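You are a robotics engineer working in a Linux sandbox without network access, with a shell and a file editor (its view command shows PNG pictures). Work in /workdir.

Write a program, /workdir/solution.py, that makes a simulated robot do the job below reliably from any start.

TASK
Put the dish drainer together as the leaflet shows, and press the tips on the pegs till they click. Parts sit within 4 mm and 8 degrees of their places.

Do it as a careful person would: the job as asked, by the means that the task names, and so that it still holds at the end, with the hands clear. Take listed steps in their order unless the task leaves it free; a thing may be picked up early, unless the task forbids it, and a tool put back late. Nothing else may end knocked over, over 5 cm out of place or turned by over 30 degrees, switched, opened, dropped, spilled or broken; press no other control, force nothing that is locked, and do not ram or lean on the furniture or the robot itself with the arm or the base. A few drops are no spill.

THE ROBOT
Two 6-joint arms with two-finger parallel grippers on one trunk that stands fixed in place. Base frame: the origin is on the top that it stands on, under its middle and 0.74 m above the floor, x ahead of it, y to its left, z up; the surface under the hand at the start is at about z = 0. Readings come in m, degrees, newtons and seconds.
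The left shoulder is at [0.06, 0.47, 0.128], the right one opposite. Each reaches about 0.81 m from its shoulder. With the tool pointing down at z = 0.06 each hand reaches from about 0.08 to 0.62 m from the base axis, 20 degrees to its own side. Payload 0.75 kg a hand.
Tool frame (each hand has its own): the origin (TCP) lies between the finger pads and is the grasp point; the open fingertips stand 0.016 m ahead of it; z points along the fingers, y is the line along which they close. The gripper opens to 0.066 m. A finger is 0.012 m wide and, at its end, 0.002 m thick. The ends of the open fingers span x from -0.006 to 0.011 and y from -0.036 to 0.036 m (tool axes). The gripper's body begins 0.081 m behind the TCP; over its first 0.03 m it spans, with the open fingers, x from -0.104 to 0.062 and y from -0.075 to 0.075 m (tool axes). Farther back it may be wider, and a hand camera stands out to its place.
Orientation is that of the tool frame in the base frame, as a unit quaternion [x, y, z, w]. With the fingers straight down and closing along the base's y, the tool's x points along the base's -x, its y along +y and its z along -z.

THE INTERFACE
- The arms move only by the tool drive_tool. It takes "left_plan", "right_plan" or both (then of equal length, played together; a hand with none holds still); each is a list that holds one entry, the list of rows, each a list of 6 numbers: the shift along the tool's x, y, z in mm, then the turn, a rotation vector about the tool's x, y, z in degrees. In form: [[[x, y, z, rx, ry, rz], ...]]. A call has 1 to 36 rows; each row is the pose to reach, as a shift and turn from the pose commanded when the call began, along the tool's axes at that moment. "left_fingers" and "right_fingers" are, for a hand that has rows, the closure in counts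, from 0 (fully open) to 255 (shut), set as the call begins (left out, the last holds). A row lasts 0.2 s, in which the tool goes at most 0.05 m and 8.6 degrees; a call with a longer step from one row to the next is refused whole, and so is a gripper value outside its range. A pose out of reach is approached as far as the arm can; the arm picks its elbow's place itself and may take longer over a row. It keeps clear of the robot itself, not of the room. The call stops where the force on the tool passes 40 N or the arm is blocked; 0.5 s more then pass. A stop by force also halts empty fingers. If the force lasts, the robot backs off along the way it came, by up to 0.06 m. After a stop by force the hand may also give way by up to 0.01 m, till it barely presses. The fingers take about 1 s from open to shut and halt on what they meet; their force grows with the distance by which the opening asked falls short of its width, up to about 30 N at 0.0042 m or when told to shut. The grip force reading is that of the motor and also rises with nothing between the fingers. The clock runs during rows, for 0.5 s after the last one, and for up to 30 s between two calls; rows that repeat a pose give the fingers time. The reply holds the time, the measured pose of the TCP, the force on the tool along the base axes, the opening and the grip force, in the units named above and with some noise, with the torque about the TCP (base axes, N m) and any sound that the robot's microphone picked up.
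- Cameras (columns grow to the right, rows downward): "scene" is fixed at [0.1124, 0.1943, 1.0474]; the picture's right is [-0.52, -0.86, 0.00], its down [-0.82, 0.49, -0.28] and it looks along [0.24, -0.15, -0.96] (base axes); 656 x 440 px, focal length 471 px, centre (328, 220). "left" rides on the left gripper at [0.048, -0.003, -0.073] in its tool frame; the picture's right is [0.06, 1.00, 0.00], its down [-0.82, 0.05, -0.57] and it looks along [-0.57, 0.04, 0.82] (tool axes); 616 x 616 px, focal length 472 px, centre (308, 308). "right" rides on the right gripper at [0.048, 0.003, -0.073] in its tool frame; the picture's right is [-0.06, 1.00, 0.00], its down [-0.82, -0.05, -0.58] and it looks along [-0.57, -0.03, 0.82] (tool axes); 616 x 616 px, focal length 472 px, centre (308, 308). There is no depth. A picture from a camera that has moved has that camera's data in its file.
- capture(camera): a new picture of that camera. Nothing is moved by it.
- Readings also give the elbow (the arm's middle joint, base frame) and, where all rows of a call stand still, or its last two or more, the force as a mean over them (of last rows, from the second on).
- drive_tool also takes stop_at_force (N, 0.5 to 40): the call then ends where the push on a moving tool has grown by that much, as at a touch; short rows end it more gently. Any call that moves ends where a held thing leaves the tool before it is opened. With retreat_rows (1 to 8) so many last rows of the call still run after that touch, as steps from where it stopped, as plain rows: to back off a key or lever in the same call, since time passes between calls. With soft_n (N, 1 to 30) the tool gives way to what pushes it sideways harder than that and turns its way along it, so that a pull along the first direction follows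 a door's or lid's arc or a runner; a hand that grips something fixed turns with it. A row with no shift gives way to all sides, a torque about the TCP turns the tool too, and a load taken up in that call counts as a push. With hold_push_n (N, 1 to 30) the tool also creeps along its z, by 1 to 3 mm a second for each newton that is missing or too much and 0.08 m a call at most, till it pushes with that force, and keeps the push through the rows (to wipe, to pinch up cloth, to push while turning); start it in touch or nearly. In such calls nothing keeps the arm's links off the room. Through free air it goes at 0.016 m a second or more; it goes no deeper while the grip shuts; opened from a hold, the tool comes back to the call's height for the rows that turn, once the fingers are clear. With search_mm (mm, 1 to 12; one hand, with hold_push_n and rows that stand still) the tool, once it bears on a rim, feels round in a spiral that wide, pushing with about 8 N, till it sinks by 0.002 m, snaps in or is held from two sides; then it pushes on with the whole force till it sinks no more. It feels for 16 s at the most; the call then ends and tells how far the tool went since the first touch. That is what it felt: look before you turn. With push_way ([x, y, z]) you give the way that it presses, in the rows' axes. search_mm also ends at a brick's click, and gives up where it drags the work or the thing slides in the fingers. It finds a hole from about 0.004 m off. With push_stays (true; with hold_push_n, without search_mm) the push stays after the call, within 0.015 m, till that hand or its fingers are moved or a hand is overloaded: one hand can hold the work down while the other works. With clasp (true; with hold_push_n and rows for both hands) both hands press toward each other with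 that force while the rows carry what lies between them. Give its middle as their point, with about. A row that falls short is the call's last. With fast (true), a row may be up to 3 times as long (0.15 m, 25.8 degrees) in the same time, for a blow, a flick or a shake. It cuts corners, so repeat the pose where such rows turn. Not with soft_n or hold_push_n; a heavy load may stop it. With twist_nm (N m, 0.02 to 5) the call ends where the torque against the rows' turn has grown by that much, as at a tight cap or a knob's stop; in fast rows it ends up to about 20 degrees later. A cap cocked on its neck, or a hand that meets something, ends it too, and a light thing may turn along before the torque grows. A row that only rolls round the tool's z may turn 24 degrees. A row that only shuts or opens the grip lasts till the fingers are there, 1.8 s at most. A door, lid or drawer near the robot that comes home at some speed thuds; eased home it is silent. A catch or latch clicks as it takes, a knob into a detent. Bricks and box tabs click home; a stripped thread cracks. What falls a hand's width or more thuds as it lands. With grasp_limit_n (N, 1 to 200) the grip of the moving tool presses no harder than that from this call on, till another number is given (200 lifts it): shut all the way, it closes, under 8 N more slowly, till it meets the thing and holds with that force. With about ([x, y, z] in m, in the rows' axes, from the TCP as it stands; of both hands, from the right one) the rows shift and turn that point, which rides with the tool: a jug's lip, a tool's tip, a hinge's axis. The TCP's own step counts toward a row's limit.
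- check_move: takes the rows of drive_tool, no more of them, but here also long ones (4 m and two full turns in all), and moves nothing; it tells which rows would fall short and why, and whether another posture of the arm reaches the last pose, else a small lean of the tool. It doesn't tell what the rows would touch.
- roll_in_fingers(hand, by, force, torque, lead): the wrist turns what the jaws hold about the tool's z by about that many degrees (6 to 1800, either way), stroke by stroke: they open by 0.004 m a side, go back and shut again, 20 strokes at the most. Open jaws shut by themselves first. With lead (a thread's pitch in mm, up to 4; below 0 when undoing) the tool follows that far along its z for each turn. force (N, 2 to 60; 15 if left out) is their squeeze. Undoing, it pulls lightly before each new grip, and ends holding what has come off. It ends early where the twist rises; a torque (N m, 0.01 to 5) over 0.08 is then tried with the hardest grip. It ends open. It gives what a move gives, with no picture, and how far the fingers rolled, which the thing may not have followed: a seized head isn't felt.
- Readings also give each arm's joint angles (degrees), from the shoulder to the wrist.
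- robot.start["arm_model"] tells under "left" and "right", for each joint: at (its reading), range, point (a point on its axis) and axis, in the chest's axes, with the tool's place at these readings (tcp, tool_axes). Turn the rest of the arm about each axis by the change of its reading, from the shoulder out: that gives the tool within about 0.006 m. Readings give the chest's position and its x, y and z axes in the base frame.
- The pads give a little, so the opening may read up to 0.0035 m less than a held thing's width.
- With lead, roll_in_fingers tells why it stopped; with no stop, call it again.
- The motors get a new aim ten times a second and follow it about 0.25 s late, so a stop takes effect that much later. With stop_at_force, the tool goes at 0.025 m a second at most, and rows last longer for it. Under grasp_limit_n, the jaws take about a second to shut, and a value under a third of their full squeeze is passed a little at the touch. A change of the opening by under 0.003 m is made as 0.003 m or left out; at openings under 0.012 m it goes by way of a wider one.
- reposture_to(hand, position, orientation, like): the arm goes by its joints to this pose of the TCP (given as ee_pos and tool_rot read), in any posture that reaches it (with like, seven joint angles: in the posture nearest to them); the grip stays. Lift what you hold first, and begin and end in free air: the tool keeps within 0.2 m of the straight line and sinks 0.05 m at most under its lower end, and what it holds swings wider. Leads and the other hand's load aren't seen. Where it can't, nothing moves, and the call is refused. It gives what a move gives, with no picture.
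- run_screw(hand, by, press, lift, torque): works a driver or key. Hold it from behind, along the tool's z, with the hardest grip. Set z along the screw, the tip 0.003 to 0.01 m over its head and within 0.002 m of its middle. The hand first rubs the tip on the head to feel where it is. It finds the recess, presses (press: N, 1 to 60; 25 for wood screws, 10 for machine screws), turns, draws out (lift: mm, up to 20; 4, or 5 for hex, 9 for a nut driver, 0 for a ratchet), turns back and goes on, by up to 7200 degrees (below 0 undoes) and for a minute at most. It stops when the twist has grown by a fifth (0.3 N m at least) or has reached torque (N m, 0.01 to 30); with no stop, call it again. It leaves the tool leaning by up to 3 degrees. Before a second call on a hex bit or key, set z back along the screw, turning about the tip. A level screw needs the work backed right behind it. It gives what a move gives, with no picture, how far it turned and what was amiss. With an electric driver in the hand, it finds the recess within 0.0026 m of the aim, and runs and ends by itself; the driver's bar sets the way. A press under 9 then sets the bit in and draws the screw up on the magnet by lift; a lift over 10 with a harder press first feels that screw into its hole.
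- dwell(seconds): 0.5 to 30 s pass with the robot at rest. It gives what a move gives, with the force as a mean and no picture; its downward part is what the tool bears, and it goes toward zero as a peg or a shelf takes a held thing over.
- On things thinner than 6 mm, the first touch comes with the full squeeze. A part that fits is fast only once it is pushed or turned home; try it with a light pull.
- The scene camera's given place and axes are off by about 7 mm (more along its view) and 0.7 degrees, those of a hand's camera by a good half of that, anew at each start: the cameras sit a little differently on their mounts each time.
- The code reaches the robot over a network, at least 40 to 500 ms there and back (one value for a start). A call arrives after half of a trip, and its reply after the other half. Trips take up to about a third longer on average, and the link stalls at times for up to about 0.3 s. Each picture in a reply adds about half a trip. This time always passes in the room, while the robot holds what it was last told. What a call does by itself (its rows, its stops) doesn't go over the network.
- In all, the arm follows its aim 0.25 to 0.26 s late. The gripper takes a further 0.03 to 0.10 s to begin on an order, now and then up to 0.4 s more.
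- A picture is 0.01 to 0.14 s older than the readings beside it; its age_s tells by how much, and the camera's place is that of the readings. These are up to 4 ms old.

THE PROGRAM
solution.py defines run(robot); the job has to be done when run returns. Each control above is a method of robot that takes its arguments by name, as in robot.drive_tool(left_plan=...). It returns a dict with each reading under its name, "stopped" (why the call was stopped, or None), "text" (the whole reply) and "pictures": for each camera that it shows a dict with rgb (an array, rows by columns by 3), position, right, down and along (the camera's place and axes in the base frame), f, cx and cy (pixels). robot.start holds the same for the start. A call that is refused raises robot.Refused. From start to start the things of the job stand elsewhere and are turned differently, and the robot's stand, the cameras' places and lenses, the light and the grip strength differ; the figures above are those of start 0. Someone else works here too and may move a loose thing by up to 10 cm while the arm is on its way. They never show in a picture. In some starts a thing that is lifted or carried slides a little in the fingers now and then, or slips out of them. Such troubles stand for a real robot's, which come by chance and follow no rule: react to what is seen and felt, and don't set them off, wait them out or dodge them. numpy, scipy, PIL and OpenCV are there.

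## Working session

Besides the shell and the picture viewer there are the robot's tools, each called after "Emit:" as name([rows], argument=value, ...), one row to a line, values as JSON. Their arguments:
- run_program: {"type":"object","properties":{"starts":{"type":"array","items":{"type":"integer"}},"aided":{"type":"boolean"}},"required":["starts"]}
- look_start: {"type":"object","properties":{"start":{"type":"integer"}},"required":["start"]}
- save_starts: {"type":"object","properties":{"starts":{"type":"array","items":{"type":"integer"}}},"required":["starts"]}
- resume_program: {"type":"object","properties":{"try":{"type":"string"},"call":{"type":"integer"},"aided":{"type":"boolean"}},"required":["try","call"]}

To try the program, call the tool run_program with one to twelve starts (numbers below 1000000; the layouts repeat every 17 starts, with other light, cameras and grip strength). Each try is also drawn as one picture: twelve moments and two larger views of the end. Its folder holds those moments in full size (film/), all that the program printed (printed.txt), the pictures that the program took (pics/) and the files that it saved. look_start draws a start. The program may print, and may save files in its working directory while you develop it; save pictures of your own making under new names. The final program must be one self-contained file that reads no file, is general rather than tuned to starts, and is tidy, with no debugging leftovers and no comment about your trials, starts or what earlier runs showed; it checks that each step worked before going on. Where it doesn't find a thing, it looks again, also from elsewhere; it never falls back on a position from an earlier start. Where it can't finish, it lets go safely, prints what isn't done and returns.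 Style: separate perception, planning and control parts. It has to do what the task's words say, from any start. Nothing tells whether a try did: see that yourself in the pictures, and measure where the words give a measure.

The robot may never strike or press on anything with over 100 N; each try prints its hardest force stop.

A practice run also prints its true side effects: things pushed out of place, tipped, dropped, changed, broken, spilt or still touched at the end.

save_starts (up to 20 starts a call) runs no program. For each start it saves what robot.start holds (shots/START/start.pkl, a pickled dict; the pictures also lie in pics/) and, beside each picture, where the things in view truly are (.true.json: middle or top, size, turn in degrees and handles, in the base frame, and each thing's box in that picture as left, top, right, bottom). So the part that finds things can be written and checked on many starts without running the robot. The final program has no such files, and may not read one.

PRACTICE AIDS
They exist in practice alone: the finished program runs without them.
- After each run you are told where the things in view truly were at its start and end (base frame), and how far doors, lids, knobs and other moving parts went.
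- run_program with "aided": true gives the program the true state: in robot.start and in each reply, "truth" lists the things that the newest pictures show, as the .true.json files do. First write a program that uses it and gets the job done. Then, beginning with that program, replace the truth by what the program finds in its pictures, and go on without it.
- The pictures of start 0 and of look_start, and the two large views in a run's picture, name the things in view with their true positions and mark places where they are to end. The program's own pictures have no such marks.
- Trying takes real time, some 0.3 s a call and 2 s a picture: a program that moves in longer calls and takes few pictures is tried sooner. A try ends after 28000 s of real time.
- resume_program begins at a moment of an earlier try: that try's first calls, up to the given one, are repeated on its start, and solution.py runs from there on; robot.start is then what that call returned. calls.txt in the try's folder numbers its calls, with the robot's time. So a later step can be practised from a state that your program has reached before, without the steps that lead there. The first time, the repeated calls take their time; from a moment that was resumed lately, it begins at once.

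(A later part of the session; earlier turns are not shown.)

```bash
cd /workdir; sed -n 1,480p solution.py
```

```text
"""Puts the dish drainer together in the leaflet's order: tall hoops, low hoops, cup, divider, pegs and tips.

Models:      poses, the arms' kinematics, and the shapes of the parts and of the robot.
Perception:  fits the shapes' edges to pictures. One filter holds where all things are and how far the arms'
             readings and the cameras' mounts are off.
Planning:    grasps, regrasps, routes through free air and places to look from. It moves nothing.
Control:     drives the arms, feels the parts into their seats and presses the tips till they click.
The job:     takes the steps in turn, checks each one, and recovers from parts that slip, fall or are moved.

Lengths are in m, except that shapes and grasps are drawn in mm.
"""
import copy
from functools import lru_cache
from itertools import islice, product

import cv2
import numpy as np
from scipy.spatial.transform import Rotation

MM = 0.001
UP = np.array([0.0, 0.0, 1.0])


class Failed(Exception):
    """A step didn't work out. The message says what was seen or felt; suspect: a thing to look at again."""

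    def __init__(self, message, suspect=None):
        super().__init__(message)
        self.suspect = suspect


class Missing(Failed):
    def __init__(self, name):
        super().__init__(f"the {name} isn't where it was", name)


# ======================================================================================
# Models 1: geometry and kinematics. Poses are 4 x 4 matrices; small motions are (shift, rotation vector).
# ======================================================================================

def pose(position=(0, 0, 0), rotation=None):
    T = np.eye(4)
    T[:3, 3] = position
    if rotation is not None:
        T[:3, :3] = rotation
    return T


def turn(vector):
    return cv2.Rodrigues(np.asarray(vector, float))[0]


def turn_vector(R):
    return Rotation.from_matrix(R[..., :3, :3]).as_rotvec()


def from_axes(axes):
    return Rotation.from_matrix(np.array(axes, float).T).as_matrix()


def spin(axis, degrees):
    return pose(rotation=turn(np.eye(3)['xyz'.index(axis)] * np.radians(degrees)))


def yaw_of(T):
    return np.degrees(np.arctan2(T[1, 0], T[0, 0]))


def lean_of(T):
    return np.degrees(np.arccos(np.clip(T[2, 2], -1, 1)))


def inverse(T):
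    return pose(-T[:3, :3].T @ T[:3, 3], T[:3, :3].T)


def apply(T, points):
    return np.asarray(points) @ T[:3, :3].T + T[:3, 3]


def motion(step):
    return pose(step[:3], turn(step[3:]))


def step_of(T):
    return np.r_[T[:3, 3], turn_vector(T)]


def cross_matrix(v):
    return np.array([[0, -v[2], v[1]], [v[2], 0, -v[0]], [-v[1], v[0], 0]])


def adjoint(T):
    """Carries a small motion given in T's own frame into the frame that T is given in."""
    A = np.zeros((6, 6))
    A[:3, :3] = A[3:, 3:] = T[:3, :3]
    A[:3, 3:] = cross_matrix(T[:3, 3]) @ T[:3, :3]
    return A


def unit(v):
    v = np.asarray(v, float)
    return v / np.maximum(np.linalg.norm(v, axis=-1, keepdims=True), 1e-12)


def spread(shift_mm, turn_degrees, pivot=(0, 0, 0)):
    """Covariance of a pose from its standard deviations; the turns are about the pivot."""
    sigma = np.r_[np.broadcast_to(shift_mm, 3) * MM, np.radians(np.broadcast_to(turn_degrees, 3))]
    carry = adjoint(pose(pivot))
    return carry @ np.diag(sigma ** 2) @ carry.T


def flat_spread(shift_mm, turn_degrees):
    """Covariance of a thing that stands on the table."""
    return spread((shift_mm, shift_mm, 0.4), (0.1, 0.1, max(turn_degrees, 0.01)))


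def is_near(A, B, distance, degrees):
    return (np.linalg.norm(A[:3, 3] - B[:3, 3]) < distance
            and np.linalg.norm(turn_vector(inverse(A) @ B)) < np.radians(degrees))


def raised(T, height):
    return pose((0, 0, height)) @ T


def about(axis, angles):
    """Turns about one axis (0, 1 or 2) as poses, for an array of angles."""
    T = np.zeros(np.shape(angles) + (4, 4))
    i, j = (axis + 1) % 3, (axis + 2) % 3
    T[..., axis, axis] = T[..., 3, 3] = 1
    T[..., i, i] = T[..., j, j] = np.cos(angles)
    T[..., j, i] = np.sin(angles)
    T[..., i, j] = -T[..., j, i]
    return T


class Linkage:
    """An arm's kinematics, from the robot's model of it: waist, shoulder, elbow and a ball wrist."""

    AXES = (2, 1, 1, 0, 1, 0)
    FLANGE = spin('y', 90)

    def __init__(self, model, chest):
        at, limits, points, axes = (np.array(model[key], float)[[0, 1, 3, 4, 5, 6]]
                                    for key in ('at', 'range', 'point', 'axis'))
        self.shoulder, elbow, wrist = apply(chest, points[[1, 2, 4]])
        self.first_tool = chest @ pose(model['tcp'], from_axes(model['tool_axes']))
        self.lengths = np.linalg.norm(np.diff([self.shoulder, elbow, wrist, self.first_tool[:3, 3]], axis=0), axis=1)
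        self.links = [pose((length, 0, 0)) for length in (0, *self.lengths[:2], 0, self.lengths[2], 0)]
        self.limits = np.tile([-np.pi, np.pi], (6, 1))
        q = min((self.solve(self.first_tool, way) for way in (1, -1)),
                key=lambda q: np.linalg.norm(self.frames(q)[1][:3, 3] - elbow))
        signs = np.sign((self.jacobian(q)[3:].T * (axes @ chest[:3, :3].T)).sum(1))
        limits = np.sort(q[:, None] + signs[:, None] * np.radians(limits - at[:, None]))
        self.limits = limits - 2 * np.pi * np.round(limits.mean(1, keepdims=True) / (2 * np.pi))

    def frames(self, q):
        """The frame at the far end of each joint's link; x runs along the link."""
        T, frames = pose(self.shoulder), []
        for k, axis in enumerate(self.AXES):
            T = T @ about(axis, q[..., k]) @ self.links[k]
            frames.append(T)
        return frames

    def tool(self, q):
        return self.frames(q)[-1] @ self.FLANGE

    def jacobian(self, q):
        """The tool's shift and turn along the base's axes for a turn of each joint."""
        frames = self.frames(q)
        axes = np.array([T[:3, axis] for T, axis in zip(frames, self.AXES)])
        pivots = np.array([self.shoulder] + [T[:3, 3] for T in frames[:-1]])
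        return np.vstack([np.cross(axes, frames[-1][:3, 3] - pivots).T, axes.T])

    def solve(self, T, elbow_way=1):
        """The joint angles, elbow up, for one tool pose or many; too far a pose gives a straight arm."""
        upper, fore, hand = self.lengths
        w = T[..., :3, 3] - hand * T[..., :3, 2] - self.shoulder
        bend = elbow_way * np.arccos(np.clip(((w ** 2).sum(-1) - upper ** 2 - fore ** 2) / (2 * upper * fore), -1, 1))
        waist = np.arctan2(w[..., 1], w[..., 0])
        lift = (-np.arctan2(w[..., 2], np.hypot(w[..., 0], w[..., 1]))
                - np.arctan2(fore * np.sin(bend), upper + fore * np.cos(bend)))
        R = np.swapaxes(about(2, waist) @ about(1, lift + bend), -1, -2) @ T @ self.FLANGE.T
        q = np.stack([waist, lift, bend, np.arctan2(R[..., 1, 0], -R[..., 2, 0]),
                      np.arccos(np.clip(R[..., 0, 0], -1, 1)), np.arctan2(R[..., 0, 1], R[..., 0, 2])], -1)
        middle = self.limits.mean(1)
        return (q - middle + np.pi) % (2 * np.pi) - np.pi + middle

    def room(self, q):
        """How many degrees the arm is from a joint's end, a straight elbow or wrist, or a wrist over the shoulder."""
        ends = np.minimum(q - self.limits[:, 0], self.limits[:, 1] - q).min(-1)
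        ahead = np.cos(q[..., 1]) + np.cos(q[..., 1] + q[..., 2])
        margins = ((ends, 2), (q[..., 2], 16), (q[..., 4], 12), (ahead, 11))
        return np.min([np.degrees(angle) - least for angle, least in margins], 0)


# ======================================================================================
# Models 2: the parts as lofted surfaces (sizes in mm), with their edges and what they hide.
# ======================================================================================

# How a surface differs from what lies behind it: a direction in RGB for faces that look up,
# one for walls, and the weight of a plain step in brightness of either sign.
GREY = np.ones(3) / 3
TEAL_HUE = np.array([-0.9, 0.5, 0.4])
WOOD_HUE = np.array([0.7, 0.0, -0.7])
LOOKS = {
    'plain': (0 * GREY, 0 * GREY, 1.0),
    'dark': (-0.8 * GREY, -0.8 * GREY, 0.2),
    'boss': (0.7 * GREY, -0.7 * GREY, 0.3),
    'teal': (TEAL_HUE, TEAL_HUE, 0.1),
    'wood': (WOOD_HUE, WOOD_HUE, 0.5),
}


def circle(radius, z, centre=(0, 0), n=28):
    a = np.linspace(0, 2 * np.pi, n, endpoint=False)
    return np.c_[centre[0] + radius * np.cos(a), centre[1] + radius * np.sin(a), np.full(n, z)]


def rounded(length, width, radius, z, centre=(0, 0), n=7):
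    corners = []
    for k, (sx, sy) in enumerate(((1, 1), (-1, 1), (-1, -1), (1, -1))):
        a = (k + (np.linspace(0, 1, n) if n > 1 else np.array([0.5]))) * np.pi / 2
        corners.append(np.c_[centre[0] + sx * (length / 2 - radius) + radius * np.cos(a),
                             centre[1] + sy * (width / 2 - radius) + radius * np.sin(a), np.full(n, z)])
    return np.vstack(corners)


class Loft:
    """A surface through closed rings that run anticlockwise about the way from one ring to the next."""

    def __init__(self, rings, look='plain', pitch=2.0):
        V = np.array(rings, float) * MM
        W = np.roll(V, -1, 1)
        quads = np.stack([V[:-1], W[:-1], W[1:], V[1:]], 2)
        normals = unit(np.cross(quads[:, :, 2] - quads[:, :, 0], quads[:, :, 3] - quads[:, :, 1]))
        self.vertices, self.quads, self.normals = V.reshape(-1, 3), quads.reshape(-1, 4, 3), normals.reshape(-1, 3)
        start = np.vstack([V[1:-1].reshape(-1, 3), V[:-1].reshape(-1, 3)])
        way = np.vstack([W[1:-1].reshape(-1, 3), V[1:].reshape(-1, 3)]) - start
        left = np.vstack([normals[1:].reshape(-1, 3), np.roll(normals, 1, 1).reshape(-1, 3)])
        right = np.vstack([normals[:-1].reshape(-1, 3), self.normals])
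        length = np.linalg.norm(way, axis=1)
        count = np.where(length > 1e-4, np.maximum(1, np.round(length / (pitch * MM))), 0).astype(int)
        i = np.repeat(np.arange(len(way)), count)
        share = (np.arange(len(i)) - np.repeat(np.cumsum(count) - count, count) + 0.5) / count[i]
        self.points, self.tangents = start[i] + share[:, None] * way[i], unit(way[i])
        self.left, self.right, self.span = left[i], right[i], length[i] / count[i]
        self.sharp = (self.left * self.right).sum(1) < np.cos(np.radians(25))
        self.convex = (np.cross(self.left, self.right) * self.tangents).sum(1) > 0
        self.top_hue, self.wall_hue, self.unsigned = (np.repeat([v], len(i), 0) for v in LOOKS[look])

    def hides(self, M, Q):
        """Which of the points Q lie behind this surface, posed by M; all in a camera's frame."""
        V = apply(M, self.vertices)
        near = np.full(len(Q), V[:, 2].max() > 0.005)
        if V[:, 2].min() > 0.005:
            rays, bounds = Q[:, :2] / Q[:, 2:], V[:, :2] / V[:, 2:]
            near &= ((rays >= bounds.min(0)) & (rays <= bounds.max(0))).all(1)
        if near.any():
            C, n = apply(M, self.quads), self.normals @ M[:3, :3].T
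            depth = (C[:, 0] * n).sum(1)
            C, n, depth = C[depth < -1e-9], n[depth < -1e-9], depth[depth < -1e-9]
            q = Q[near] - 1.2 * MM * unit(Q[near])
            hit = q @ n.T < depth
            for k in range(4):
                hit &= q @ np.cross(C[:, k], C[:, (k + 1) % 4]).T <= 1e-15
            near[near] = hit.any(1)
        return near


class Shape:
    """How a thing looks: the lofts that it is made of, with samples along their edges."""

    def __init__(self, *lofts):
        self.lofts = lofts
        for name in 'vertices points tangents left right span sharp convex top_hue wall_hue unsigned'.split():
            setattr(self, name, np.concatenate([getattr(loft, name) for loft in lofts]))
        self.middle, self.tint = (self.vertices.min(0) + self.vertices.max(0)) / 2, lofts[0].top_hue[0]
        self.reach = np.linalg.norm(self.vertices - self.middle, axis=1).max()

    def hides(self, M, Q):
        hidden = np.zeros(len(Q), bool)
        for loft in self.lofts:
            hidden |= loft.hides(M, Q)
        return hidden

    def edges(self, M, up):
        """The outline and crease samples that face a camera, how each should look, and its outer side.

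        M takes the shape into the camera's frame; up is given in that frame."""
        ray = unit(inverse(M)[:3, 3] - self.points)
        a, b = (ray * self.left).sum(1), (ray * self.right).sum(1)
        outline = (a * b < 0) & self.convex
        i = np.flatnonzero(outline | (self.sharp & (a > 0.06) & (b > 0.06)))
        up = M[:3, :3].T @ up
        lit_left, lit_right, left_shows = self.left[i] @ up, self.right[i] @ up, a[i] > 0
        on_top = np.where(left_shows, lit_left, lit_right) > 0.5
        outward = np.where(left_shows, 1, -1) * outline[i]
        hue = np.where(on_top[:, None], self.top_hue[i], self.wall_hue[i]) * -outward[:, None]
        shading = np.sign(lit_right - lit_left) * (np.abs(lit_right - lit_left) > 0.25)
        hue = np.where(outline[i, None], hue, 0.65 * shading[:, None] * GREY)
        return i, hue, np.where(outline[i], self.unsigned[i], 1 - 0.65 * np.abs(shading)), outward


def lathe(profile, centre=(0, 0), look='plain', pitch=2.0):
    return Loft([circle(radius, z, centre) for radius, z in profile], look, pitch)


def walls(profile, length, width, radius, centre=(0, 0), look='plain', pitch=2.0):
    """A rounded rectangle drawn through (inset, z) steps; an inset of None closes the face."""
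    n = 7 if radius else 1
    return Loft([rounded(0, 0, 0, z, centre, n) if inset is None else
                 rounded(length - 2 * inset, width - 2 * inset, max(radius - inset, 0) if radius else 0, z, centre, n)
                 for inset, z in profile], look, pitch)


HOOP_SOCKETS = [-125.0, -92.0, -59.0, -26.0]
HOOP_HALF_SPAN = 40.0
PEG_SOCKETS = [(30.0, 50.0), (30.0, -50.0), (110.0, -55.0)]
CUP_FRAME = (105.0, 38.0)
FLOOR_Z, SOCKET_Z, FRAME_Z = 14.0, 34.0, 28.0
HOLDER_Z, HOLDER_SOCKET_Z = 18.0, 42.0
HOLDER_HOOPS = [-60.0, -20.0, 20.0, 60.0]
HOLDER_PEGS = [-75.0, -30.0, 15.0]
HOLDER_DIVIDER = 64.0
TIP_WIDTH, TIP_HEIGHT = 19.6, 21.8


def base_shape():
    rim = [(None, 0), (0.9, 0), (0, 3), (0, 21.3), (1, 22), (4.1, 22), (5, FLOOR_Z), (None, FLOOR_Z)]

    def socket(outer, mouth, bore, centre):
        return lathe([(outer + 0.2, FLOOR_Z), (outer, FLOOR_Z), (outer, SOCKET_Z), (mouth, SOCKET_Z),
                      (bore, SOCKET_Z - 1.6), (bore, FLOOR_Z)], centre, 'boss')
    frame = [(-0.2, FLOOR_Z), (0, FLOOR_Z), (0, FRAME_Z), (2, FRAME_Z), (3.8, FRAME_Z - 2.2), (3.8, FLOOR_Z)]
    return Shape(walls(rim, 310, 200, 20, look='dark', pitch=4),
                 *[socket(7.65, 5.0, 3.43, (x, s * HOOP_HALF_SPAN)) for x in HOOP_SOCKETS for s in (1, -1)],
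                 *[socket(9.55, 6.92, 5.35, centre) for centre in PEG_SOCKETS],
                 walls(frame, 61.2, 89.2, 14.6, CUP_FRAME, 'boss'))


def board(length, width):
    return walls([(None, 0), (0, 0), (0, HOLDER_Z), (None, HOLDER_Z)], length, width, 0, look='wood', pitch=3)


def holder_socket(foot, top, mouth, z, centre):
    return lathe([(foot + 0.2, HOLDER_Z), (foot, HOLDER_Z), (top, z), (mouth, z), (mouth - 1, z - 1.6),
                  (mouth - 1, HOLDER_Z)], centre)


def hoop_holder_shape():
    return Shape(board(170, 120), *[holder_socket(8.2, 7.4, 4.8, HOLDER_SOCKET_Z, (x, s * HOOP_HALF_SPAN))
                                    for x in HOLDER_HOOPS for s in (1, -1)])


def peg_holder_shape():
    cheek = [(-0.2, HOLDER_Z), (0, HOLDER_Z), (0, HOLDER_SOCKET_Z), (None, HOLDER_SOCKET_Z)]
    return Shape(board(190, 80), *[holder_socket(10.3, 9.4, 6.8, 38.4, (x, 0)) for x in HOLDER_PEGS],
                 *[walls(cheek, 50.4, 5.6, 0, (HOLDER_DIVIDER, s * 5.8)) for s in (1, -1)])


def hoop_path(height, radius=3.0, bend=18.7):
    """The wire's middle line as (y, z) with its direction."""
    path = [((HOOP_HALF_SPAN, 0.0), (0, 1))]
    for middle, first in ((HOOP_HALF_SPAN - bend, 0), (bend - HOOP_HALF_SPAN, 90)):
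        for a in np.radians(first + np.linspace(0, 90, 8)):
            path.append(((middle + bend * np.cos(a), height - radius - bend + bend * np.sin(a)),
                         (-np.sin(a), np.cos(a))))
    return path + [((-HOOP_HALF_SPAN, 0.0), (0, -1))]


def hoop_shape(height):
    path = hoop_path(height)
    a = np.linspace(0, 2 * np.pi, 16, endpoint=False)[:, None]
    radii = [0] + [3.02] * len(path) + [0]
    return Shape(Loft([np.array([0, y, z]) + r * (np.cos(a) * [1, 0, 0] + np.sin(a) * [0, dz, -dy])
                       for ((y, z), (dy, dz)), r in zip(path[:1] + path + path[-1:], radii)]))


def peg_shape():
    return Shape(lathe([(0, 0), (5.1, 0), (5.1, 21), (8.1, 21), (7, 108), (4, 108), (4, 117), (3, 118), (0, 118)]))


@lru_cache
def tip_shape(width=TIP_WIDTH):
    """The rubber tip; a grip squashes it along its y to a lesser width."""
    profile = [(0, 10), (4.3, 10), (4.3, 0), (7.5, 0), (9.8, 1.7), (9.8, 17.5), (8, TIP_HEIGHT), (0, TIP_HEIGHT)]
    return Shape(Loft([circle(radius, z) * [1, width / TIP_WIDTH, 1] for radius, z in profile], 'teal', 1.5))


def cup_shape():
    ribs = [walls([(0, 3), (0, 85.5), (None, 85.5)], 4, 3, 0, (sx * 21, sy * 4), pitch=4)
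            for sx in (1, -1) for sy in (1, -1)]
    return Shape(walls([(None, 0), (0, 0), (0, 89), (3, 89), (3, 3), (None, 3)], 52, 80, 10), *ribs)


def divider_shape():
    face = np.vstack([rounded(44.8, 112, 12, 0)[:14], rounded(44.8, 112, 4, 0)[14:]])
    return Shape(Loft([np.c_[k * face[:, 0], np.full(len(face), y), k * face[:, 1] + 56]
                       for k, y in ((0, 2), (1, 2), (1, -2), (0, -2))], 'teal'))


LEAFLET_FACE = pose((0, -95 * MM, 7 * MM)) @ spin('x', 60)


def leaflet_shape():
    def plate(length, width, centre, low, high):
        steps = [(None, low), (0, low), (0, high), (None, high)]
        rings = [rounded(*((0, 0) if inset is None else (length, width)), 0, z, centre, 1) for inset, z in steps]
        return Loft([apply(LEAFLET_FACE, ring * MM) / MM for ring in rings], pitch=8)
    return Shape(plate(420, 297, (0, 148.5), -4, 0),
                 *[plate(133, 86, (134.2 * i, 50.8 + 87.3 * j), 0, 0.2) for i in (-1, 0, 1) for j in range(3)])


SHAPES = {'leaflet': leaflet_shape(), 'hoop holder': hoop_holder_shape(), 'peg holder': peg_holder_shape(),
          'base': base_shape(), 'tall hoop': hoop_shape(108.3), 'low hoop': hoop_shape(71.2),
          'cup': cup_shape(), 'divider': divider_shape(), 'peg': peg_shape(), 'tip': tip_shape()}


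# ======================================================================================
# Models 3: the same things and the robot as prisms and balls, for distances.
# ======================================================================================

class Prism:
    """A box between two corners (mm) whose upright edges may be rounded."""

    def __init__(self, low, high, radius=0.0, frame=np.eye(4)):
        low, high = np.array(low) * MM, np.array(high) * MM
        self.frame, self.half, self.radius = frame @ pose((low + high) / 2), (high - low) / 2, radius * MM
        self.corners = apply(self.frame, self.half * (2 * np.indices((2, 2, 2)).reshape(3, -1).T - 1))

    def distance(self, points):
        d = np.abs((points - self.frame[:3, 3]) @ self.frame[:3, :3]) - self.half + [self.radius, self.radius, 0]

        def joined(a, b):
            return np.hypot(np.maximum(a, 0), np.maximum(b, 0)) + np.minimum(np.maximum(a, b), 0)
        return joined(joined(d[:, 0], d[:, 1]) - self.radius, d[:, 2])

    def balls(self, least=0.003):
        """Balls (x, y, z, radius) that about fill the box."""
        r = max(self.half.min(), least)
        ticks = [np.linspace(r - h, h - r, int(np.ceil(1.4 * (h - r) / r)) + 1) if h > r else [0.0] for h in self.half]
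        centres = apply(self.frame, np.stack(np.meshgrid(*ticks), -1).reshape(-1, 3))
        return np.c_[centres, np.full(len(centres), r * (1.0 if self.radius else 1.2))]

    def loft(self):
        (x, y, z), ends = self.half / MM, ((0, -1), (2, -1), (2, 1), (0, 1))
        return Loft([apply(self.frame, rounded(k * x, k * y, 0, s * z, n=1) * MM) / MM for k, s in ends], pitch=50)


class Body:
    """The room that a thing takes up, as prisms."""

    def __init__(self, *prisms):
        self.prisms = prisms
        corners = np.vstack([prism.corners for prism in prisms])
        self.low, self.high = corners.min(0), corners.max(0)

    def gaps(self, balls, far=0.06):
        """The gap of each ball, given in the body's frame, up to far."""
        gaps = np.full(balls.shape[:-1], far)
        near = (np.maximum(self.low - balls[..., :3], balls[..., :3] - self.high) < balls[..., 3:] + far).all(-1)
        if near.any():
            close = balls[near]
            gaps[near] = np.minimum(np.min([p.distance(close[:, :3]) for p in self.prisms], 0) - close[:, 3], far)
        return gaps

    def balls(self, least=0.003):
        return np.vstack([prism.balls(least) for prism in self.prisms])


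def moved(T, balls):
    """Balls carried by one pose or by each of many."""
    centres = balls[..., :3] @ np.swapaxes(T[..., :3, :3], -1, -2) + T[..., None, :3, 3]
    return np.concatenate([centres, np.broadcast_to(balls[..., 3:], centres.shape[:-1] + (1,))], -1)


def block(length, width, low, high, centre=(0, 0), radius=0.0):
    x, y = centre
```

```bash
cd /workdir; sed -n 481,960p solution.py
```

```text
    return Prism((x - length / 2, y - width / 2, low), (x + length / 2, y + width / 2, high), radius)


def post(radius, low, high, centre=(0, 0)):
    return block(2 * radius, 2 * radius, low, high, centre, radius)


def fence(length, width, wall, low, high, centre=(0, 0)):
    x, y = centre
    return [block(wall, width, low, high, (x + s * (length - wall) / 2, y)) for s in (1, -1)] + \
           [block(length, wall, low, high, (x, y + s * (width - wall) / 2)) for s in (1, -1)]


def hoop_body(height):
    return Body(block(6, 62, height - 6, height), *[post(3, 0, height - 12, (0, s * HOOP_HALF_SPAN)) for s in (1, -1)],
                *[block(6, 9, height - 13, height - 4, (0, s * 35)) for s in (1, -1)])


BODIES = {
    'leaflet': Body(Prism((-215, -5, -20), (215, 302, 5), frame=LEAFLET_FACE), block(420, 130, 0, 110, (0, 35))),
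    'base': Body(block(310, 200, 0, FLOOR_Z, radius=20), *fence(310, 200, 5, 0, 22),
                 *fence(61, 89, 4, FLOOR_Z, FRAME_Z, CUP_FRAME), *[post(9.6, 0, SOCKET_Z, at) for at in PEG_SOCKETS],
                 *[post(7.7, 0, SOCKET_Z, (x, s * HOOP_HALF_SPAN)) for x in HOOP_SOCKETS for s in (1, -1)]),
    'hoop holder': Body(block(170, 120, 0, HOLDER_Z), *[post(8.3, 0, HOLDER_SOCKET_Z, (x, s * HOOP_HALF_SPAN))
                                                        for x in HOLDER_HOOPS for s in (1, -1)]),
    'peg holder': Body(block(190, 80, 0, HOLDER_Z), block(52, 17, 0, HOLDER_SOCKET_Z, (HOLDER_DIVIDER, 0)),
                       *[post(10.3, 0, HOLDER_SOCKET_Z, (x, 0)) for x in HOLDER_PEGS]),
    'tall hoop': hoop_body(108), 'low hoop': hoop_body(71),
    'peg': Body(post(8, 0, 118)), 'tip': Body(post(10, 0, 22)), 'divider': Body(block(44.5, 4, 0, 112)),
    'cup': Body(*fence(52, 80, 3, 0, 89), block(52, 80, 0, 3)),
}

# The robot: upper arm and forearm in their links' frames, the hand without its fingers in the tool's.
UPPER_ARM = Body(Prism((-300, -42, -32), (30, 42, 72)))
FOREARM = Body(Prism((-320, -38, -32), (20, 38, 32)))
PALM = Body(Prism((-21, -76, -99), (21, 76, -74)), Prism((-38, -36, -180), (24, 36, -98)),
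            Prism((38, -9, -96), (58, 9, -76)), Prism((-107, -30, -135), (-58, 30, -96)))
SHOULDER_FOOT = block(260, 200, -128, -106, (-40, 0), 40)
SHOULDER_STAND = Body(post(62, -128, 25), SHOULDER_FOOT)
TRUNK = Body(post(55, 0, 90), Prism((-30, -45, 0), (30, 45, 750), 30, pose((0, 0, 0.06)) @ spin('y', -17)))

# Room that the arms keep out of: for good, and until it is known what stands there.
BEYOND_TABLE = Body(Prism((-1000, -1300, 0), (1000, -690, 220)), Prism((-1000, 600, 0), (1000, 1300, 1200)),
                    Prism((715, -1300, 0), (1300, 1300, 1200)))
UNSEEN_PARTS = Body(Prism((90, -620, 0), (800, 620, 135)))
UNSEEN_LEAFLET = Body(Prism((470, -300, 0), (800, 370, 270)))

# A finger as sections along the tool's z: z, x from, x to, y from and y to, counted from its tip's face.
FINGER = np.array([[15.5, -1, 9.3, 0, 1.6], [-38, -16, 22, 4, 21], [-44, -18, 29, 4.5, 27], [-74, -21, 24, 7, 29]])
PAD_X, FINGERTIP_Z, FULL_GAP = 4.0 * MM, 15.5 * MM, 66 * MM


def finger_rings(gap, side, sections=FINGER):
    return np.array([[(x, side * (gap / 2 / MM + y), z) for x, y in ((x0, y0), (x0, y1), (x1, y1), (x1, y0))[::side]]
                     for z, x0, x1, y0, y1 in sections])


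def finger_balls(gap):
    levels = np.array([15.5, 11, 6, 0, -7, -15, -24, -34, -44, -54, -64])
    sections = np.array([np.interp(-levels, -FINGER[:, 0], column) for column in FINGER.T]).T
    rings = np.vstack([finger_rings(gap, side, sections) for side in (1, -1)])
    points = np.concatenate([rings, (rings + rings[:, ::-1])[:, :2] / 2], 1).reshape(-1, 3) * MM
    return np.c_[points, 0.5 * MM + 0.02 * (FINGERTIP_Z - points[:, 2])]


# ======================================================================================
# Perception 1: matching a shape's edges to one picture.
# ======================================================================================

def sample(image, uv):
    uv = np.asarray(uv, np.float32)
    flat = uv.reshape(-1, 2)
    padded = np.zeros((-(-len(flat) // 1024) * 1024, 2), np.float32)
    padded[:len(flat)] = flat
    values = cv2.remap(image, padded.reshape(-1, 1024, 2), None, cv2.INTER_LINEAR)
    return values.reshape((-1,) + image.shape[2:])[:len(flat)].reshape(uv.shape[:-1] + image.shape[2:])


class Lens:
    """A pinhole camera. up: the room's upward way in its frame; blocked: pixels that the robot fills."""

    def __init__(self, f, centre, blocked, up):
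        self.f, self.centre, self.blocked, self.up = f, centre, blocked, up
        self.size = np.array(blocked.shape[::-1])

    def project(self, Q):
        return self.centre + self.f * Q[..., :2] / np.maximum(Q[..., 2:], 1e-3)

    def ray(self, uv):
        uv = np.asarray(uv, float)
        return np.concatenate([(uv - self.centre) / self.f, np.ones(uv.shape[:-1] + (1,))], -1)

    def frames(self, Q, border=3):
        uv = self.project(Q)
        return (Q[..., 2] > 0.02) & (uv > border).all(-1) & (uv < self.size - 1 - border).all(-1)

    def shows(self, Q):
        inside = self.frames(Q)
        at = np.where(inside[..., None], self.project(Q), 0).astype(int)
        return inside & (self.blocked[at[..., 1], at[..., 0]] == 0)

    def block(self, Q, margin):
        """Marks the pixels of the convex body with the corners Q."""
        if Q[:, 2].min() > 0.004:
            hull = cv2.convexHull(self.project(Q).round().astype(np.int32))
            cv2.fillConvexPoly(self.blocked, hull, 1)
            cv2.polylines(self.blocked, [hull], True, 1, int(2 * margin) + 1)


class Shot(Lens):
    """A picture with its camera, and its colour gradients relative to the local brightness."""

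    def __init__(self, picture):
        self.rgb = np.asarray(picture['rgb'])[..., :3]
        self.given = pose(picture['position'], from_axes([picture[key] for key in ('right', 'down', 'along')]))
        super().__init__(picture['f'], np.array([picture['cx'], picture['cy']]) - 0.5,
                         np.zeros(self.rgb.shape[:2], np.uint8), self.given[2, :3])
        self.smooth = cv2.GaussianBlur(self.rgb.astype(np.float32), (0, 0), 0.8)
        self.gx = cv2.Sobel(self.smooth, cv2.CV_32F, 1, 0) / 8
        self.gy = cv2.Sobel(self.smooth, cv2.CV_32F, 0, 1) / 8
        self.level = cv2.GaussianBlur(self.smooth.mean(2), (0, 0), 1.5) + 25
        slope = np.hypot(self.gx.mean(2), self.gy.mean(2)) / self.level
        self.noise = max(0.004, 1.6 * float(np.median(slope)))
        self.fields = {}

    def firmness(self, slope):
        """How surely a gradient of this size is an edge, from 0 to 1."""
        x = np.maximum(slope - self.noise, 0) / 0.014
        return x / (1 + x)

    def field(self, blur, tint):
        """Blurred edge directions: as doubled angles, so that clutter cancels, and as steps in one colour."""
        key = (round(2 * np.log2(blur)), *tint)
        if key not in self.fields:
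            xx, yy, xy = ((a * b).mean(2) for a, b in ((self.gx, self.gx), (self.gy, self.gy), (self.gx, self.gy)))
            gain = self.firmness(np.sqrt(xx + yy) / self.level) / (xx + yy + 1e-9)
            step = np.dstack([self.gx @ tint, self.gy @ tint])
            size = np.linalg.norm(step, axis=2, keepdims=True) + 1e-9
            tinted = step / size * self.firmness(size / self.level[..., None])
            field = np.dstack([gain * (xx - yy), gain * 2 * xy, tinted])
            field = (field * (self.blocked == 0)[..., None]).astype(np.float32)
            surround = cv2.blur(field, (int(3 * blur) * 2 + 1,) * 2)
            field = (cv2.GaussianBlur(field, (0, 0), blur) - surround) * max(1.6, blur)
            self.fields[key] = field / np.maximum(np.linalg.norm(field, axis=2, keepdims=True) / 1.3, 1)
        return self.fields[key]


SWELL, SWELL_PIXELS = 0.15 * MM, 0.25  # how much thicker or thinner than its shape a thing may look


class Edges:
    """The edge samples of a shape that a picture shows. covers: (shape, pose) of what may hide them."""

    def __init__(self, shot, shape, M, covers=(), most=900, whole=False):
        i, hue, unsigned, outward = shape.edges(M, shot.up)
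        Q = apply(M, shape.points[i])
        along = shape.tangents[i] @ M[:3, :3].T * shape.span[i, None]
        length = np.linalg.norm(shot.project(Q + along / 2) - shot.project(Q - along / 2), axis=1)
        keep = np.flatnonzero((Q[:, 2] > 0.02) if whole else shot.shows(Q))
        self.share = len(keep) / max(len(Q), 1)
        spacing = max(2.5, np.minimum(length[keep], 8).sum() / most)
        marks = np.floor(np.cumsum(np.minimum(length[keep], spacing)) / spacing)
        keep = keep[np.diff(marks, prepend=0) > 0]
        keep = keep[~shape.hides(M, Q[keep])]
        self.share /= max(len(keep), 1)
        for cover, place in covers:
            keep = keep[~cover.hides(place, Q[keep])]
        self.share *= len(keep)
        self.shot, self.M, self.tint = shot, M, shape.tint
        self.points, self.tangents = shape.points[i[keep]], shape.tangents[i[keep]]
        self.hue, self.unsigned = hue[keep].astype(np.float32), unsigned[keep].astype(np.float32)
        self.length = np.clip(length[keep], spacing, max(spacing, 8))
        self.swell = outward[keep] * np.hypot(SWELL_PIXELS, SWELL * shot.f / Q[keep, 2])

    def __len__(self):
        return len(self.points)

    def linear(self, M):
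        """Pixels, unit normals, and the pixels' travel along these for a small motion of the shape."""
        R, Q = M[:3, :3], apply(M, self.points)
        uv = self.shot.project(Q)
        t = unit(self.shot.project(Q + self.tangents @ R.T * 1e-4) - uv)
        n = np.c_[-t[:, 1], t[:, 0]]
        depth = np.maximum(Q[:, 2:], 1e-3)
        push = np.c_[n, -(n * Q[:, :2] / depth).sum(1)] * self.shot.f / depth @ R
        return uv, n, np.c_[push, np.cross(self.points, push)]

    def candidates(self, uv, n, reach):
        """Offsets along the normals of the steps that the picture has there, and their firmness."""
        shot, s = self.shot, np.arange(-reach - 1, reach + 2)
        t = np.c_[n[:, 1], -n[:, 0]]
        line = uv[:, None] + s[:, None] * n[:, None]
        strip = line + np.array([-1.3, 0, 1.3])[:, None, None, None] * t[:, None]
        gx, gy = sample(shot.gx, strip).mean(0), sample(shot.gy, strip).mean(0)
        across = gx * n[:, None, :1] + gy * n[:, None, 1:]
        aslant = np.abs((gx * t[:, None, :1] + gy * t[:, None, 1:]).mean(2))
        step = (np.maximum((across * self.hue[:, None]).sum(2), 0) + self.unsigned[:, None] * np.abs(across.mean(2)))
        a, b, c = step[:, :-2], step[:, 1:-1], step[:, 2:]
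        slope = (b - 0.7 * aslant[:, 1:-1]) / np.maximum(sample(shot.level, line[:, 1:-1]), 25)
        firm = shot.firmness(slope) * ((b >= a) & (b > c)) * (sample(shot.blocked, line[:, 1:-1]) == 0)
        offset = s[1:-1] + np.clip(0.5 * (a - c) / np.minimum(a - 2 * b + c, -1e-6), -0.5, 0.5)
        best = np.argsort(-firm, 1)[:, :max(2, int(reach * 0.7))]
        return np.take_along_axis(offset, best, 1), np.take_along_axis(firm, best, 1)

    def scan(self, poses, blur):
        """The mean edge evidence at each of many poses near the one that these edges were taken at."""
        _, n, _ = self.linear(self.M)
        sign = np.clip(self.hue @ self.tint / max(self.tint @ self.tint, 1e-9), -1, 1)[:, None]
        facing = np.c_[np.c_[n[:, 0] ** 2 - n[:, 1] ** 2, 2 * n[:, 0] * n[:, 1]] * (1 - 0.7 * np.abs(sign)), sign * n]
        facing = (facing * (self.length / self.length.sum())[:, None]).astype(np.float32)
        lens = np.array([[self.shot.f, 0, self.shot.centre[0]], [0, self.shot.f, self.shot.centre[1]], [0, 0, 1]])
        rows = (lens @ poses[:, :3]).astype(np.float32).transpose(1, 0, 2)
        points, merits = np.c_[self.points, np.ones(len(self))].astype(np.float32).T, []
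        for k in range(0, len(poses), 10000):
            u, v, depth = rows[:, k:k + 10000] @ points
            values = cv2.remap(self.shot.field(blur, self.tint), u / depth, v / depth, cv2.INTER_LINEAR)
            merits.append(values.reshape(len(values), -1) @ facing.ravel())
        return np.concatenate(merits)


class Match:
    """A fitted pose M. information and pull: what the picture alone says about a small motion from it.

    score: how much of the edges in view was found; seen: their length in pixels; share: how much of
    the shape is in view; strain: the squared distance from the expected pose in standard deviations."""

    def __init__(self, M, information=np.zeros((6, 6)), pull=np.zeros(6), score=0.0, seen=0.0, share=0.0, strain=0.0):
        self.M, self.information, self.pull = M, information, pull
        self.score, self.seen, self.share, self.strain = score, seen, share, strain

    @property
    def evidence(self):
        """The pixels of edge that were found beyond what clutter gives by chance."""
        return self.seen * (self.score - 0.25)


EDGE_RUN = 30.0  # pixels of edge that count as one independent measurement


def refine(shot, shape, start, expected, covariance, covers=(), widths=(4.0, 2.5, 1.5, 0.9, 0.6)):
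    """Fits a pose near start, held toward the expected one; matches are soft and narrow step by step."""
    M, stiffness, edges, step = start, np.eye(7), None, np.zeros(7)
    stiffness[:6, :6] = np.linalg.inv(covariance)
    for k, width in enumerate(widths):
        if k in (0, len(widths) - 2):
            edges = Edges(shot, shape, M, covers, 400 if k < len(widths) - 2 else 900)
        if len(edges) < 8:
            return Match(start)
        uv, n, J = edges.linear(M)
        offsets, firm = edges.candidates(uv, n, int(3 * width + 1.5))
        J, away = np.c_[J, edges.swell], np.r_[step_of(inverse(expected) @ M), 0]
        step[:6] = 0
        for _ in range(8):
            share = firm ** 2 * np.exp(-0.5 * ((offsets - (J @ step)[:, None]) / width) ** 2)
            total = share.sum(1)
            target = (share * offsets).sum(1) / (total + 1e-12)
            weight = total / (total + 0.12) * edges.length / EDGE_RUN / (0.35 + 0.25 * width) ** 2
            information = J.T @ (J * weight[:, None])
            step = np.linalg.solve(information + stiffness, J.T @ (weight * target) - stiffness @ away)
        M = M @ motion(step[:6])
    found = (firm * np.exp(-0.5 * ((offsets - (J @ step)[:, None]) / 0.8) ** 2)).max(1)
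    away = away + step
    shape_only = information[:6, :6] - np.outer(information[:6, 6], information[6, :6]) / (information[6, 6] + 1)
    return Match(M, shape_only, (J.T @ (weight * (target - J @ step)))[:6],
                 float(found @ edges.length / edges.length.sum()), float(edges.length.sum()), edges.share,
                 float(away @ stiffness @ away))


def locate(shot, shape, expected, covariance, covers=(), tries=3):
    """Finds a shape anywhere that the covariance of its expected pose allows."""
    edges = Edges(shot, shape, expected, covers, 160)
    if len(edges) < 8:
        return Match(expected)
    J, J_along = edges.linear(expected)[2], turned_edges(edges, expected).linear(expected)[2]
    root = np.linalg.cholesky(covariance)
    travel = root.T @ (J.T @ J + J_along.T @ J_along) @ root / len(edges)
    sizes, modes = np.linalg.eigh(travel)
    sizes = np.sqrt(np.maximum(sizes, 0))
    starts = [expected]
    if sizes[-1] > 1.5:
        spacing = 2.5
        while np.prod(2 * np.floor(3 * sizes / spacing) + 1) > 9000:
            spacing *= 1.15
        ticks = [np.arange(-(3 * s // spacing), 3 * s // spacing + 1) * spacing / max(s, 1e-9) for s in sizes]
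        grid = np.stack(np.meshgrid(*ticks), -1).reshape(-1, 6)
        grid = grid[(grid ** 2).sum(1) < 14]
        steps = grid @ (root @ modes).T
        moves = np.tile(np.eye(4), (len(steps), 1, 1))
        moves[:, :3, :3], moves[:, :3, 3] = Rotation.from_rotvec(steps[:, 3:]).as_matrix(), steps[:, :3]
        merit = edges.scan(expected @ moves, 1.5 if spacing < 3.5 else 2.5 if spacing < 6 else 4.0)
        merit -= 0.002 * (grid ** 2).sum(1)
        starts = [expected] * (tries > 1)
        for _ in range(tries):
            best = merit.argmax()
            if np.isfinite(merit[best]) and (tries == 1 or grid[best].any()):
                starts.append(expected @ moves[best])
            merit[np.linalg.norm((grid - grid[best]) * sizes, axis=1) < 2.2 * spacing] = -np.inf
    matches = [refine(shot, shape, start, expected, covariance, covers) for start in starts]
    return max(matches, key=lambda m: m.score * min(1.0, m.seen / edges.length.sum()) ** 0.5 - 0.002 * m.strain)


def turned_edges(edges, M):
    """The same samples with tangents at right angles in the picture, to measure travel along the edges."""
    turned = copy.copy(edges)
    turned.tangents = unit(np.cross(edges.tangents, edges.points - inverse(M)[:3, 3]))
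    return turned


# ======================================================================================
# Perception 2: one Kalman filter over the arms' errors, the cameras and all things.
# ======================================================================================

JOINT_DOUBT = np.radians([1.0, 0.6, 1.5, 2.0, 2.0, 2.5])
JOINT_DRIFT = np.radians([0.02, 0.02, 0.02, 0.03, 0.03, 0.03])


class Belief:
    """A tree of uncertain poses. Its roots are the table (None) and the two tools.

    A tool lies where its arm's readings put it once each joint's unknown offset is added."""

    def __init__(self, linkages):
        self.linkages = linkages
        self.P = np.zeros((0, 0))
        self.slot, self.parent, self.local, self.offsets, self.angles = {}, {}, {}, {}, {}
        for side, linkage in linkages.items():
            self.offsets[side], self.angles[side] = np.zeros(6), linkage.solve(linkage.first_tool)
            self.renew(side, np.diag(JOINT_DOUBT ** 2))

    def renew(self, name, covariance):
        if name not in self.slot:
            self.slot[name] = slice(len(self.P), len(self.P) + 6)
            self.P = np.pad(self.P, (0, 6))
        own = self.slot[name]
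        self.P[own] = self.P[:, own] = 0
        self.P[own, own] = covariance

    def put(self, name, parent, local, covariance):
        self.parent[name], self.local[name] = parent, local
        self.renew(name, covariance)

    def loosen(self, name, covariance):
        self.P[self.slot[name], self.slot[name]] += covariance

    def state(self):
        return self.P.copy(), dict(self.parent), dict(self.local), dict(self.offsets)

    def restore(self, state):
        self.P, self.parent, self.local, self.offsets = state

    def joints(self, side):
        return self.angles[side] + self.offsets[side]

    def pose(self, name):
        if name is None:
            return np.eye(4)
        if name in self.linkages:
            return self.linkages[name].tool(self.joints(name))
        return self.pose(self.parent[name]) @ self.local[name]

    def sensitivity(self, name):
        """How a pose moves, in its own frame, with each of the filter's unknowns."""
        J = np.zeros((6, len(self.P)))
        if name in self.linkages:
            back = adjoint(pose(rotation=self.pose(name)[:3, :3].T))
            J[:, self.slot[name]] = back @ self.linkages[name].jacobian(self.joints(name))
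        elif name is not None:
            J = adjoint(inverse(self.local[name])) @ self.sensitivity(self.parent[name])
            J[:, self.slot[name]] += np.eye(6)
        return J

    def between(self, frame, name):
        M = inverse(self.pose(frame)) @ self.pose(name)
        return M, self.sensitivity(name) - adjoint(inverse(M)) @ self.sensitivity(frame)

    def expect(self, frame, name):
        """The pose of a thing in the frame of another, with its covariance."""
        M, J = self.between(frame, name)
        return M, J @ self.P @ J.T + spread(0.02, 0.005)

    def attach(self, name, parent, turned=np.eye(4)):
        """From now on the thing moves with this parent."""
        M, J = self.between(parent, name)
        change = np.eye(len(self.P))
        change[self.slot[name]] = adjoint(inverse(turned)) @ J
        self.P = change @ self.P @ change.T
        self.parent[name], self.local[name] = parent, M @ turned

    def learn(self, frame, name, match):
        """Takes in a measured pose of a thing in a frame, by an iterated update."""
        total = np.zeros(len(self.P))
        for _ in range(3):
            M, J = self.between(frame, name)
            gain = self.P @ J.T @ np.linalg.inv(np.eye(6) + match.information @ J @ self.P @ J.T)
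            wanted = gain @ (match.information @ (step_of(inverse(M) @ match.M) + J @ total) + match.pull)
            self.shift(wanted - total)
            total = wanted
        self.P = self.P - gain @ match.information @ J @ self.P
        self.P = (self.P + self.P.T) / 2

    def shift(self, steps):
        for name, own in self.slot.items():
            if name in self.linkages:
                self.offsets[name] = self.offsets[name] + steps[own]
            else:
                self.local[name] = self.local[name] @ motion(steps[own])


# ======================================================================================
# Perception 3: the world as far as it is known, kept up from readings and pictures.
# ======================================================================================

SIDES = ('left', 'right')
LEAST_SCORE, GOOD_SCORE = 0.22, 0.45
ROUND, HOLDERS = ('peg', 'tip'), ('hoop holder', 'peg holder')
DEPTHS = {'hoop holder': 24, 'peg holder': 24, 'base': 20, 'cup': 86, 'peg': 10}  # mm that a part sits in each
FLIPS = {**dict.fromkeys(('base', 'peg holder'), spin('z', 180)),
         **{kind: pose(2 * SHAPES[kind].middle) @ spin('y', 180) for kind in ('cup', 'divider', 'peg', 'tip')}}


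def other(side):
    return SIDES[1 - SIDES.index(side)]


def freedom(kind):
    """For each of its axes, whether a turn about it makes any difference to a thing."""
    return np.array([1, 1, 0.002 if kind in ROUND else 1])


def body_shape(body):
    return Shape(*[prism.loft() for prism in body.prisms])


def finger_shape(side):
    sections = np.vstack([FINGER[:1] * [1, 0, 0, 0, 0], FINGER + [0, -1.5, 1.5, -0.5, 1.5]])
    return Shape(Loft(finger_rings(0, side, sections)[::-1], pitch=50))


ROBOT_SHAPES = {body: body_shape(body) for body in (UPPER_ARM, FOREARM, PALM, SHOULDER_STAND, TRUNK)}
FINGER_SHAPES = {side: finger_shape(side) for side in (1, -1)}


class World:
    """All things with their places, as far as these are known.

    kinds: what each named thing is. lost: the things whose place isn't known, with all that sits in them.
    hinted: those of them that have a place to be confirmed, each with how much better it fits so than reversed.
    last_seen: where each lost thing was, if it was ever found.
    haunts: (parent, pose on it) where a part was first taken from and where it was last to go.
    misses: where a hand came for the part under way and found nothing."""

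    def __init__(self, robot):
        start = robot.start
        chest = pose(start['chest position'], from_axes(start['chest axes']))
        self.linkages = {side: Linkage(start['arm_model'][side], chest) for side in SIDES}
        self.belief = Belief(self.linkages)
        self.kinds, self.gaps, self.mounts, self.lenses = {}, {}, {}, {}
        for side in SIDES:
            shot = Shot(start['pictures'][side])
            self.gaps[side], self.lenses[side] = start[f'{side}_finger_gap'], (shot.f, shot.centre, shot.blocked.shape)
            self.mounts[side] = inverse(self.linkages[side].first_tool) @ shot.given
            self.belief.put(f'{side} camera', side, self.mounts[side], spread(2.8, 0.45))
        self.mounts['scene'] = Shot(start['pictures']['scene']).given
        self.belief.put('scene camera', None, self.mounts['scene'], spread((6, 6, 12), 0.7))
        self.claims, self.clicks = {side: [] for side in SIDES}, 0
        self.take_stock()

    def take_stock(self):
        for kind in ('base', 'leaflet', *HOLDERS, 'cup'):
            self.add(kind, kind, None, np.eye(4), flat_spread(30, 10))
        for k in range(len(HOLDER_PEGS)):
            self.add(f'tip {k + 1}', 'tip', None, np.eye(4), flat_spread(30, 0))
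        self.lost, self.hinted, self.last_seen = set(self.kinds), {}, {}
        self.haunts, self.misses = {}, []
        for k, x in enumerate(HOLDER_HOOPS):
            self.add(f'hoop {k + 1}', 'tall hoop', 'hoop holder', pose((x * MM, 0, HOLDER_Z * MM)),
                     spread(0.4, (0.3, 1.2, 0.3)))
        for k, x in enumerate(HOLDER_PEGS):
            self.add(f'peg {k + 1}', 'peg', 'peg holder', pose((x * MM, 0, HOLDER_Z * MM)), spread(0.4, (1, 1, 0.01)))
        self.add('divider', 'divider', 'peg holder', pose((HOLDER_DIVIDER * MM, 0, HOLDER_Z * MM)),
```

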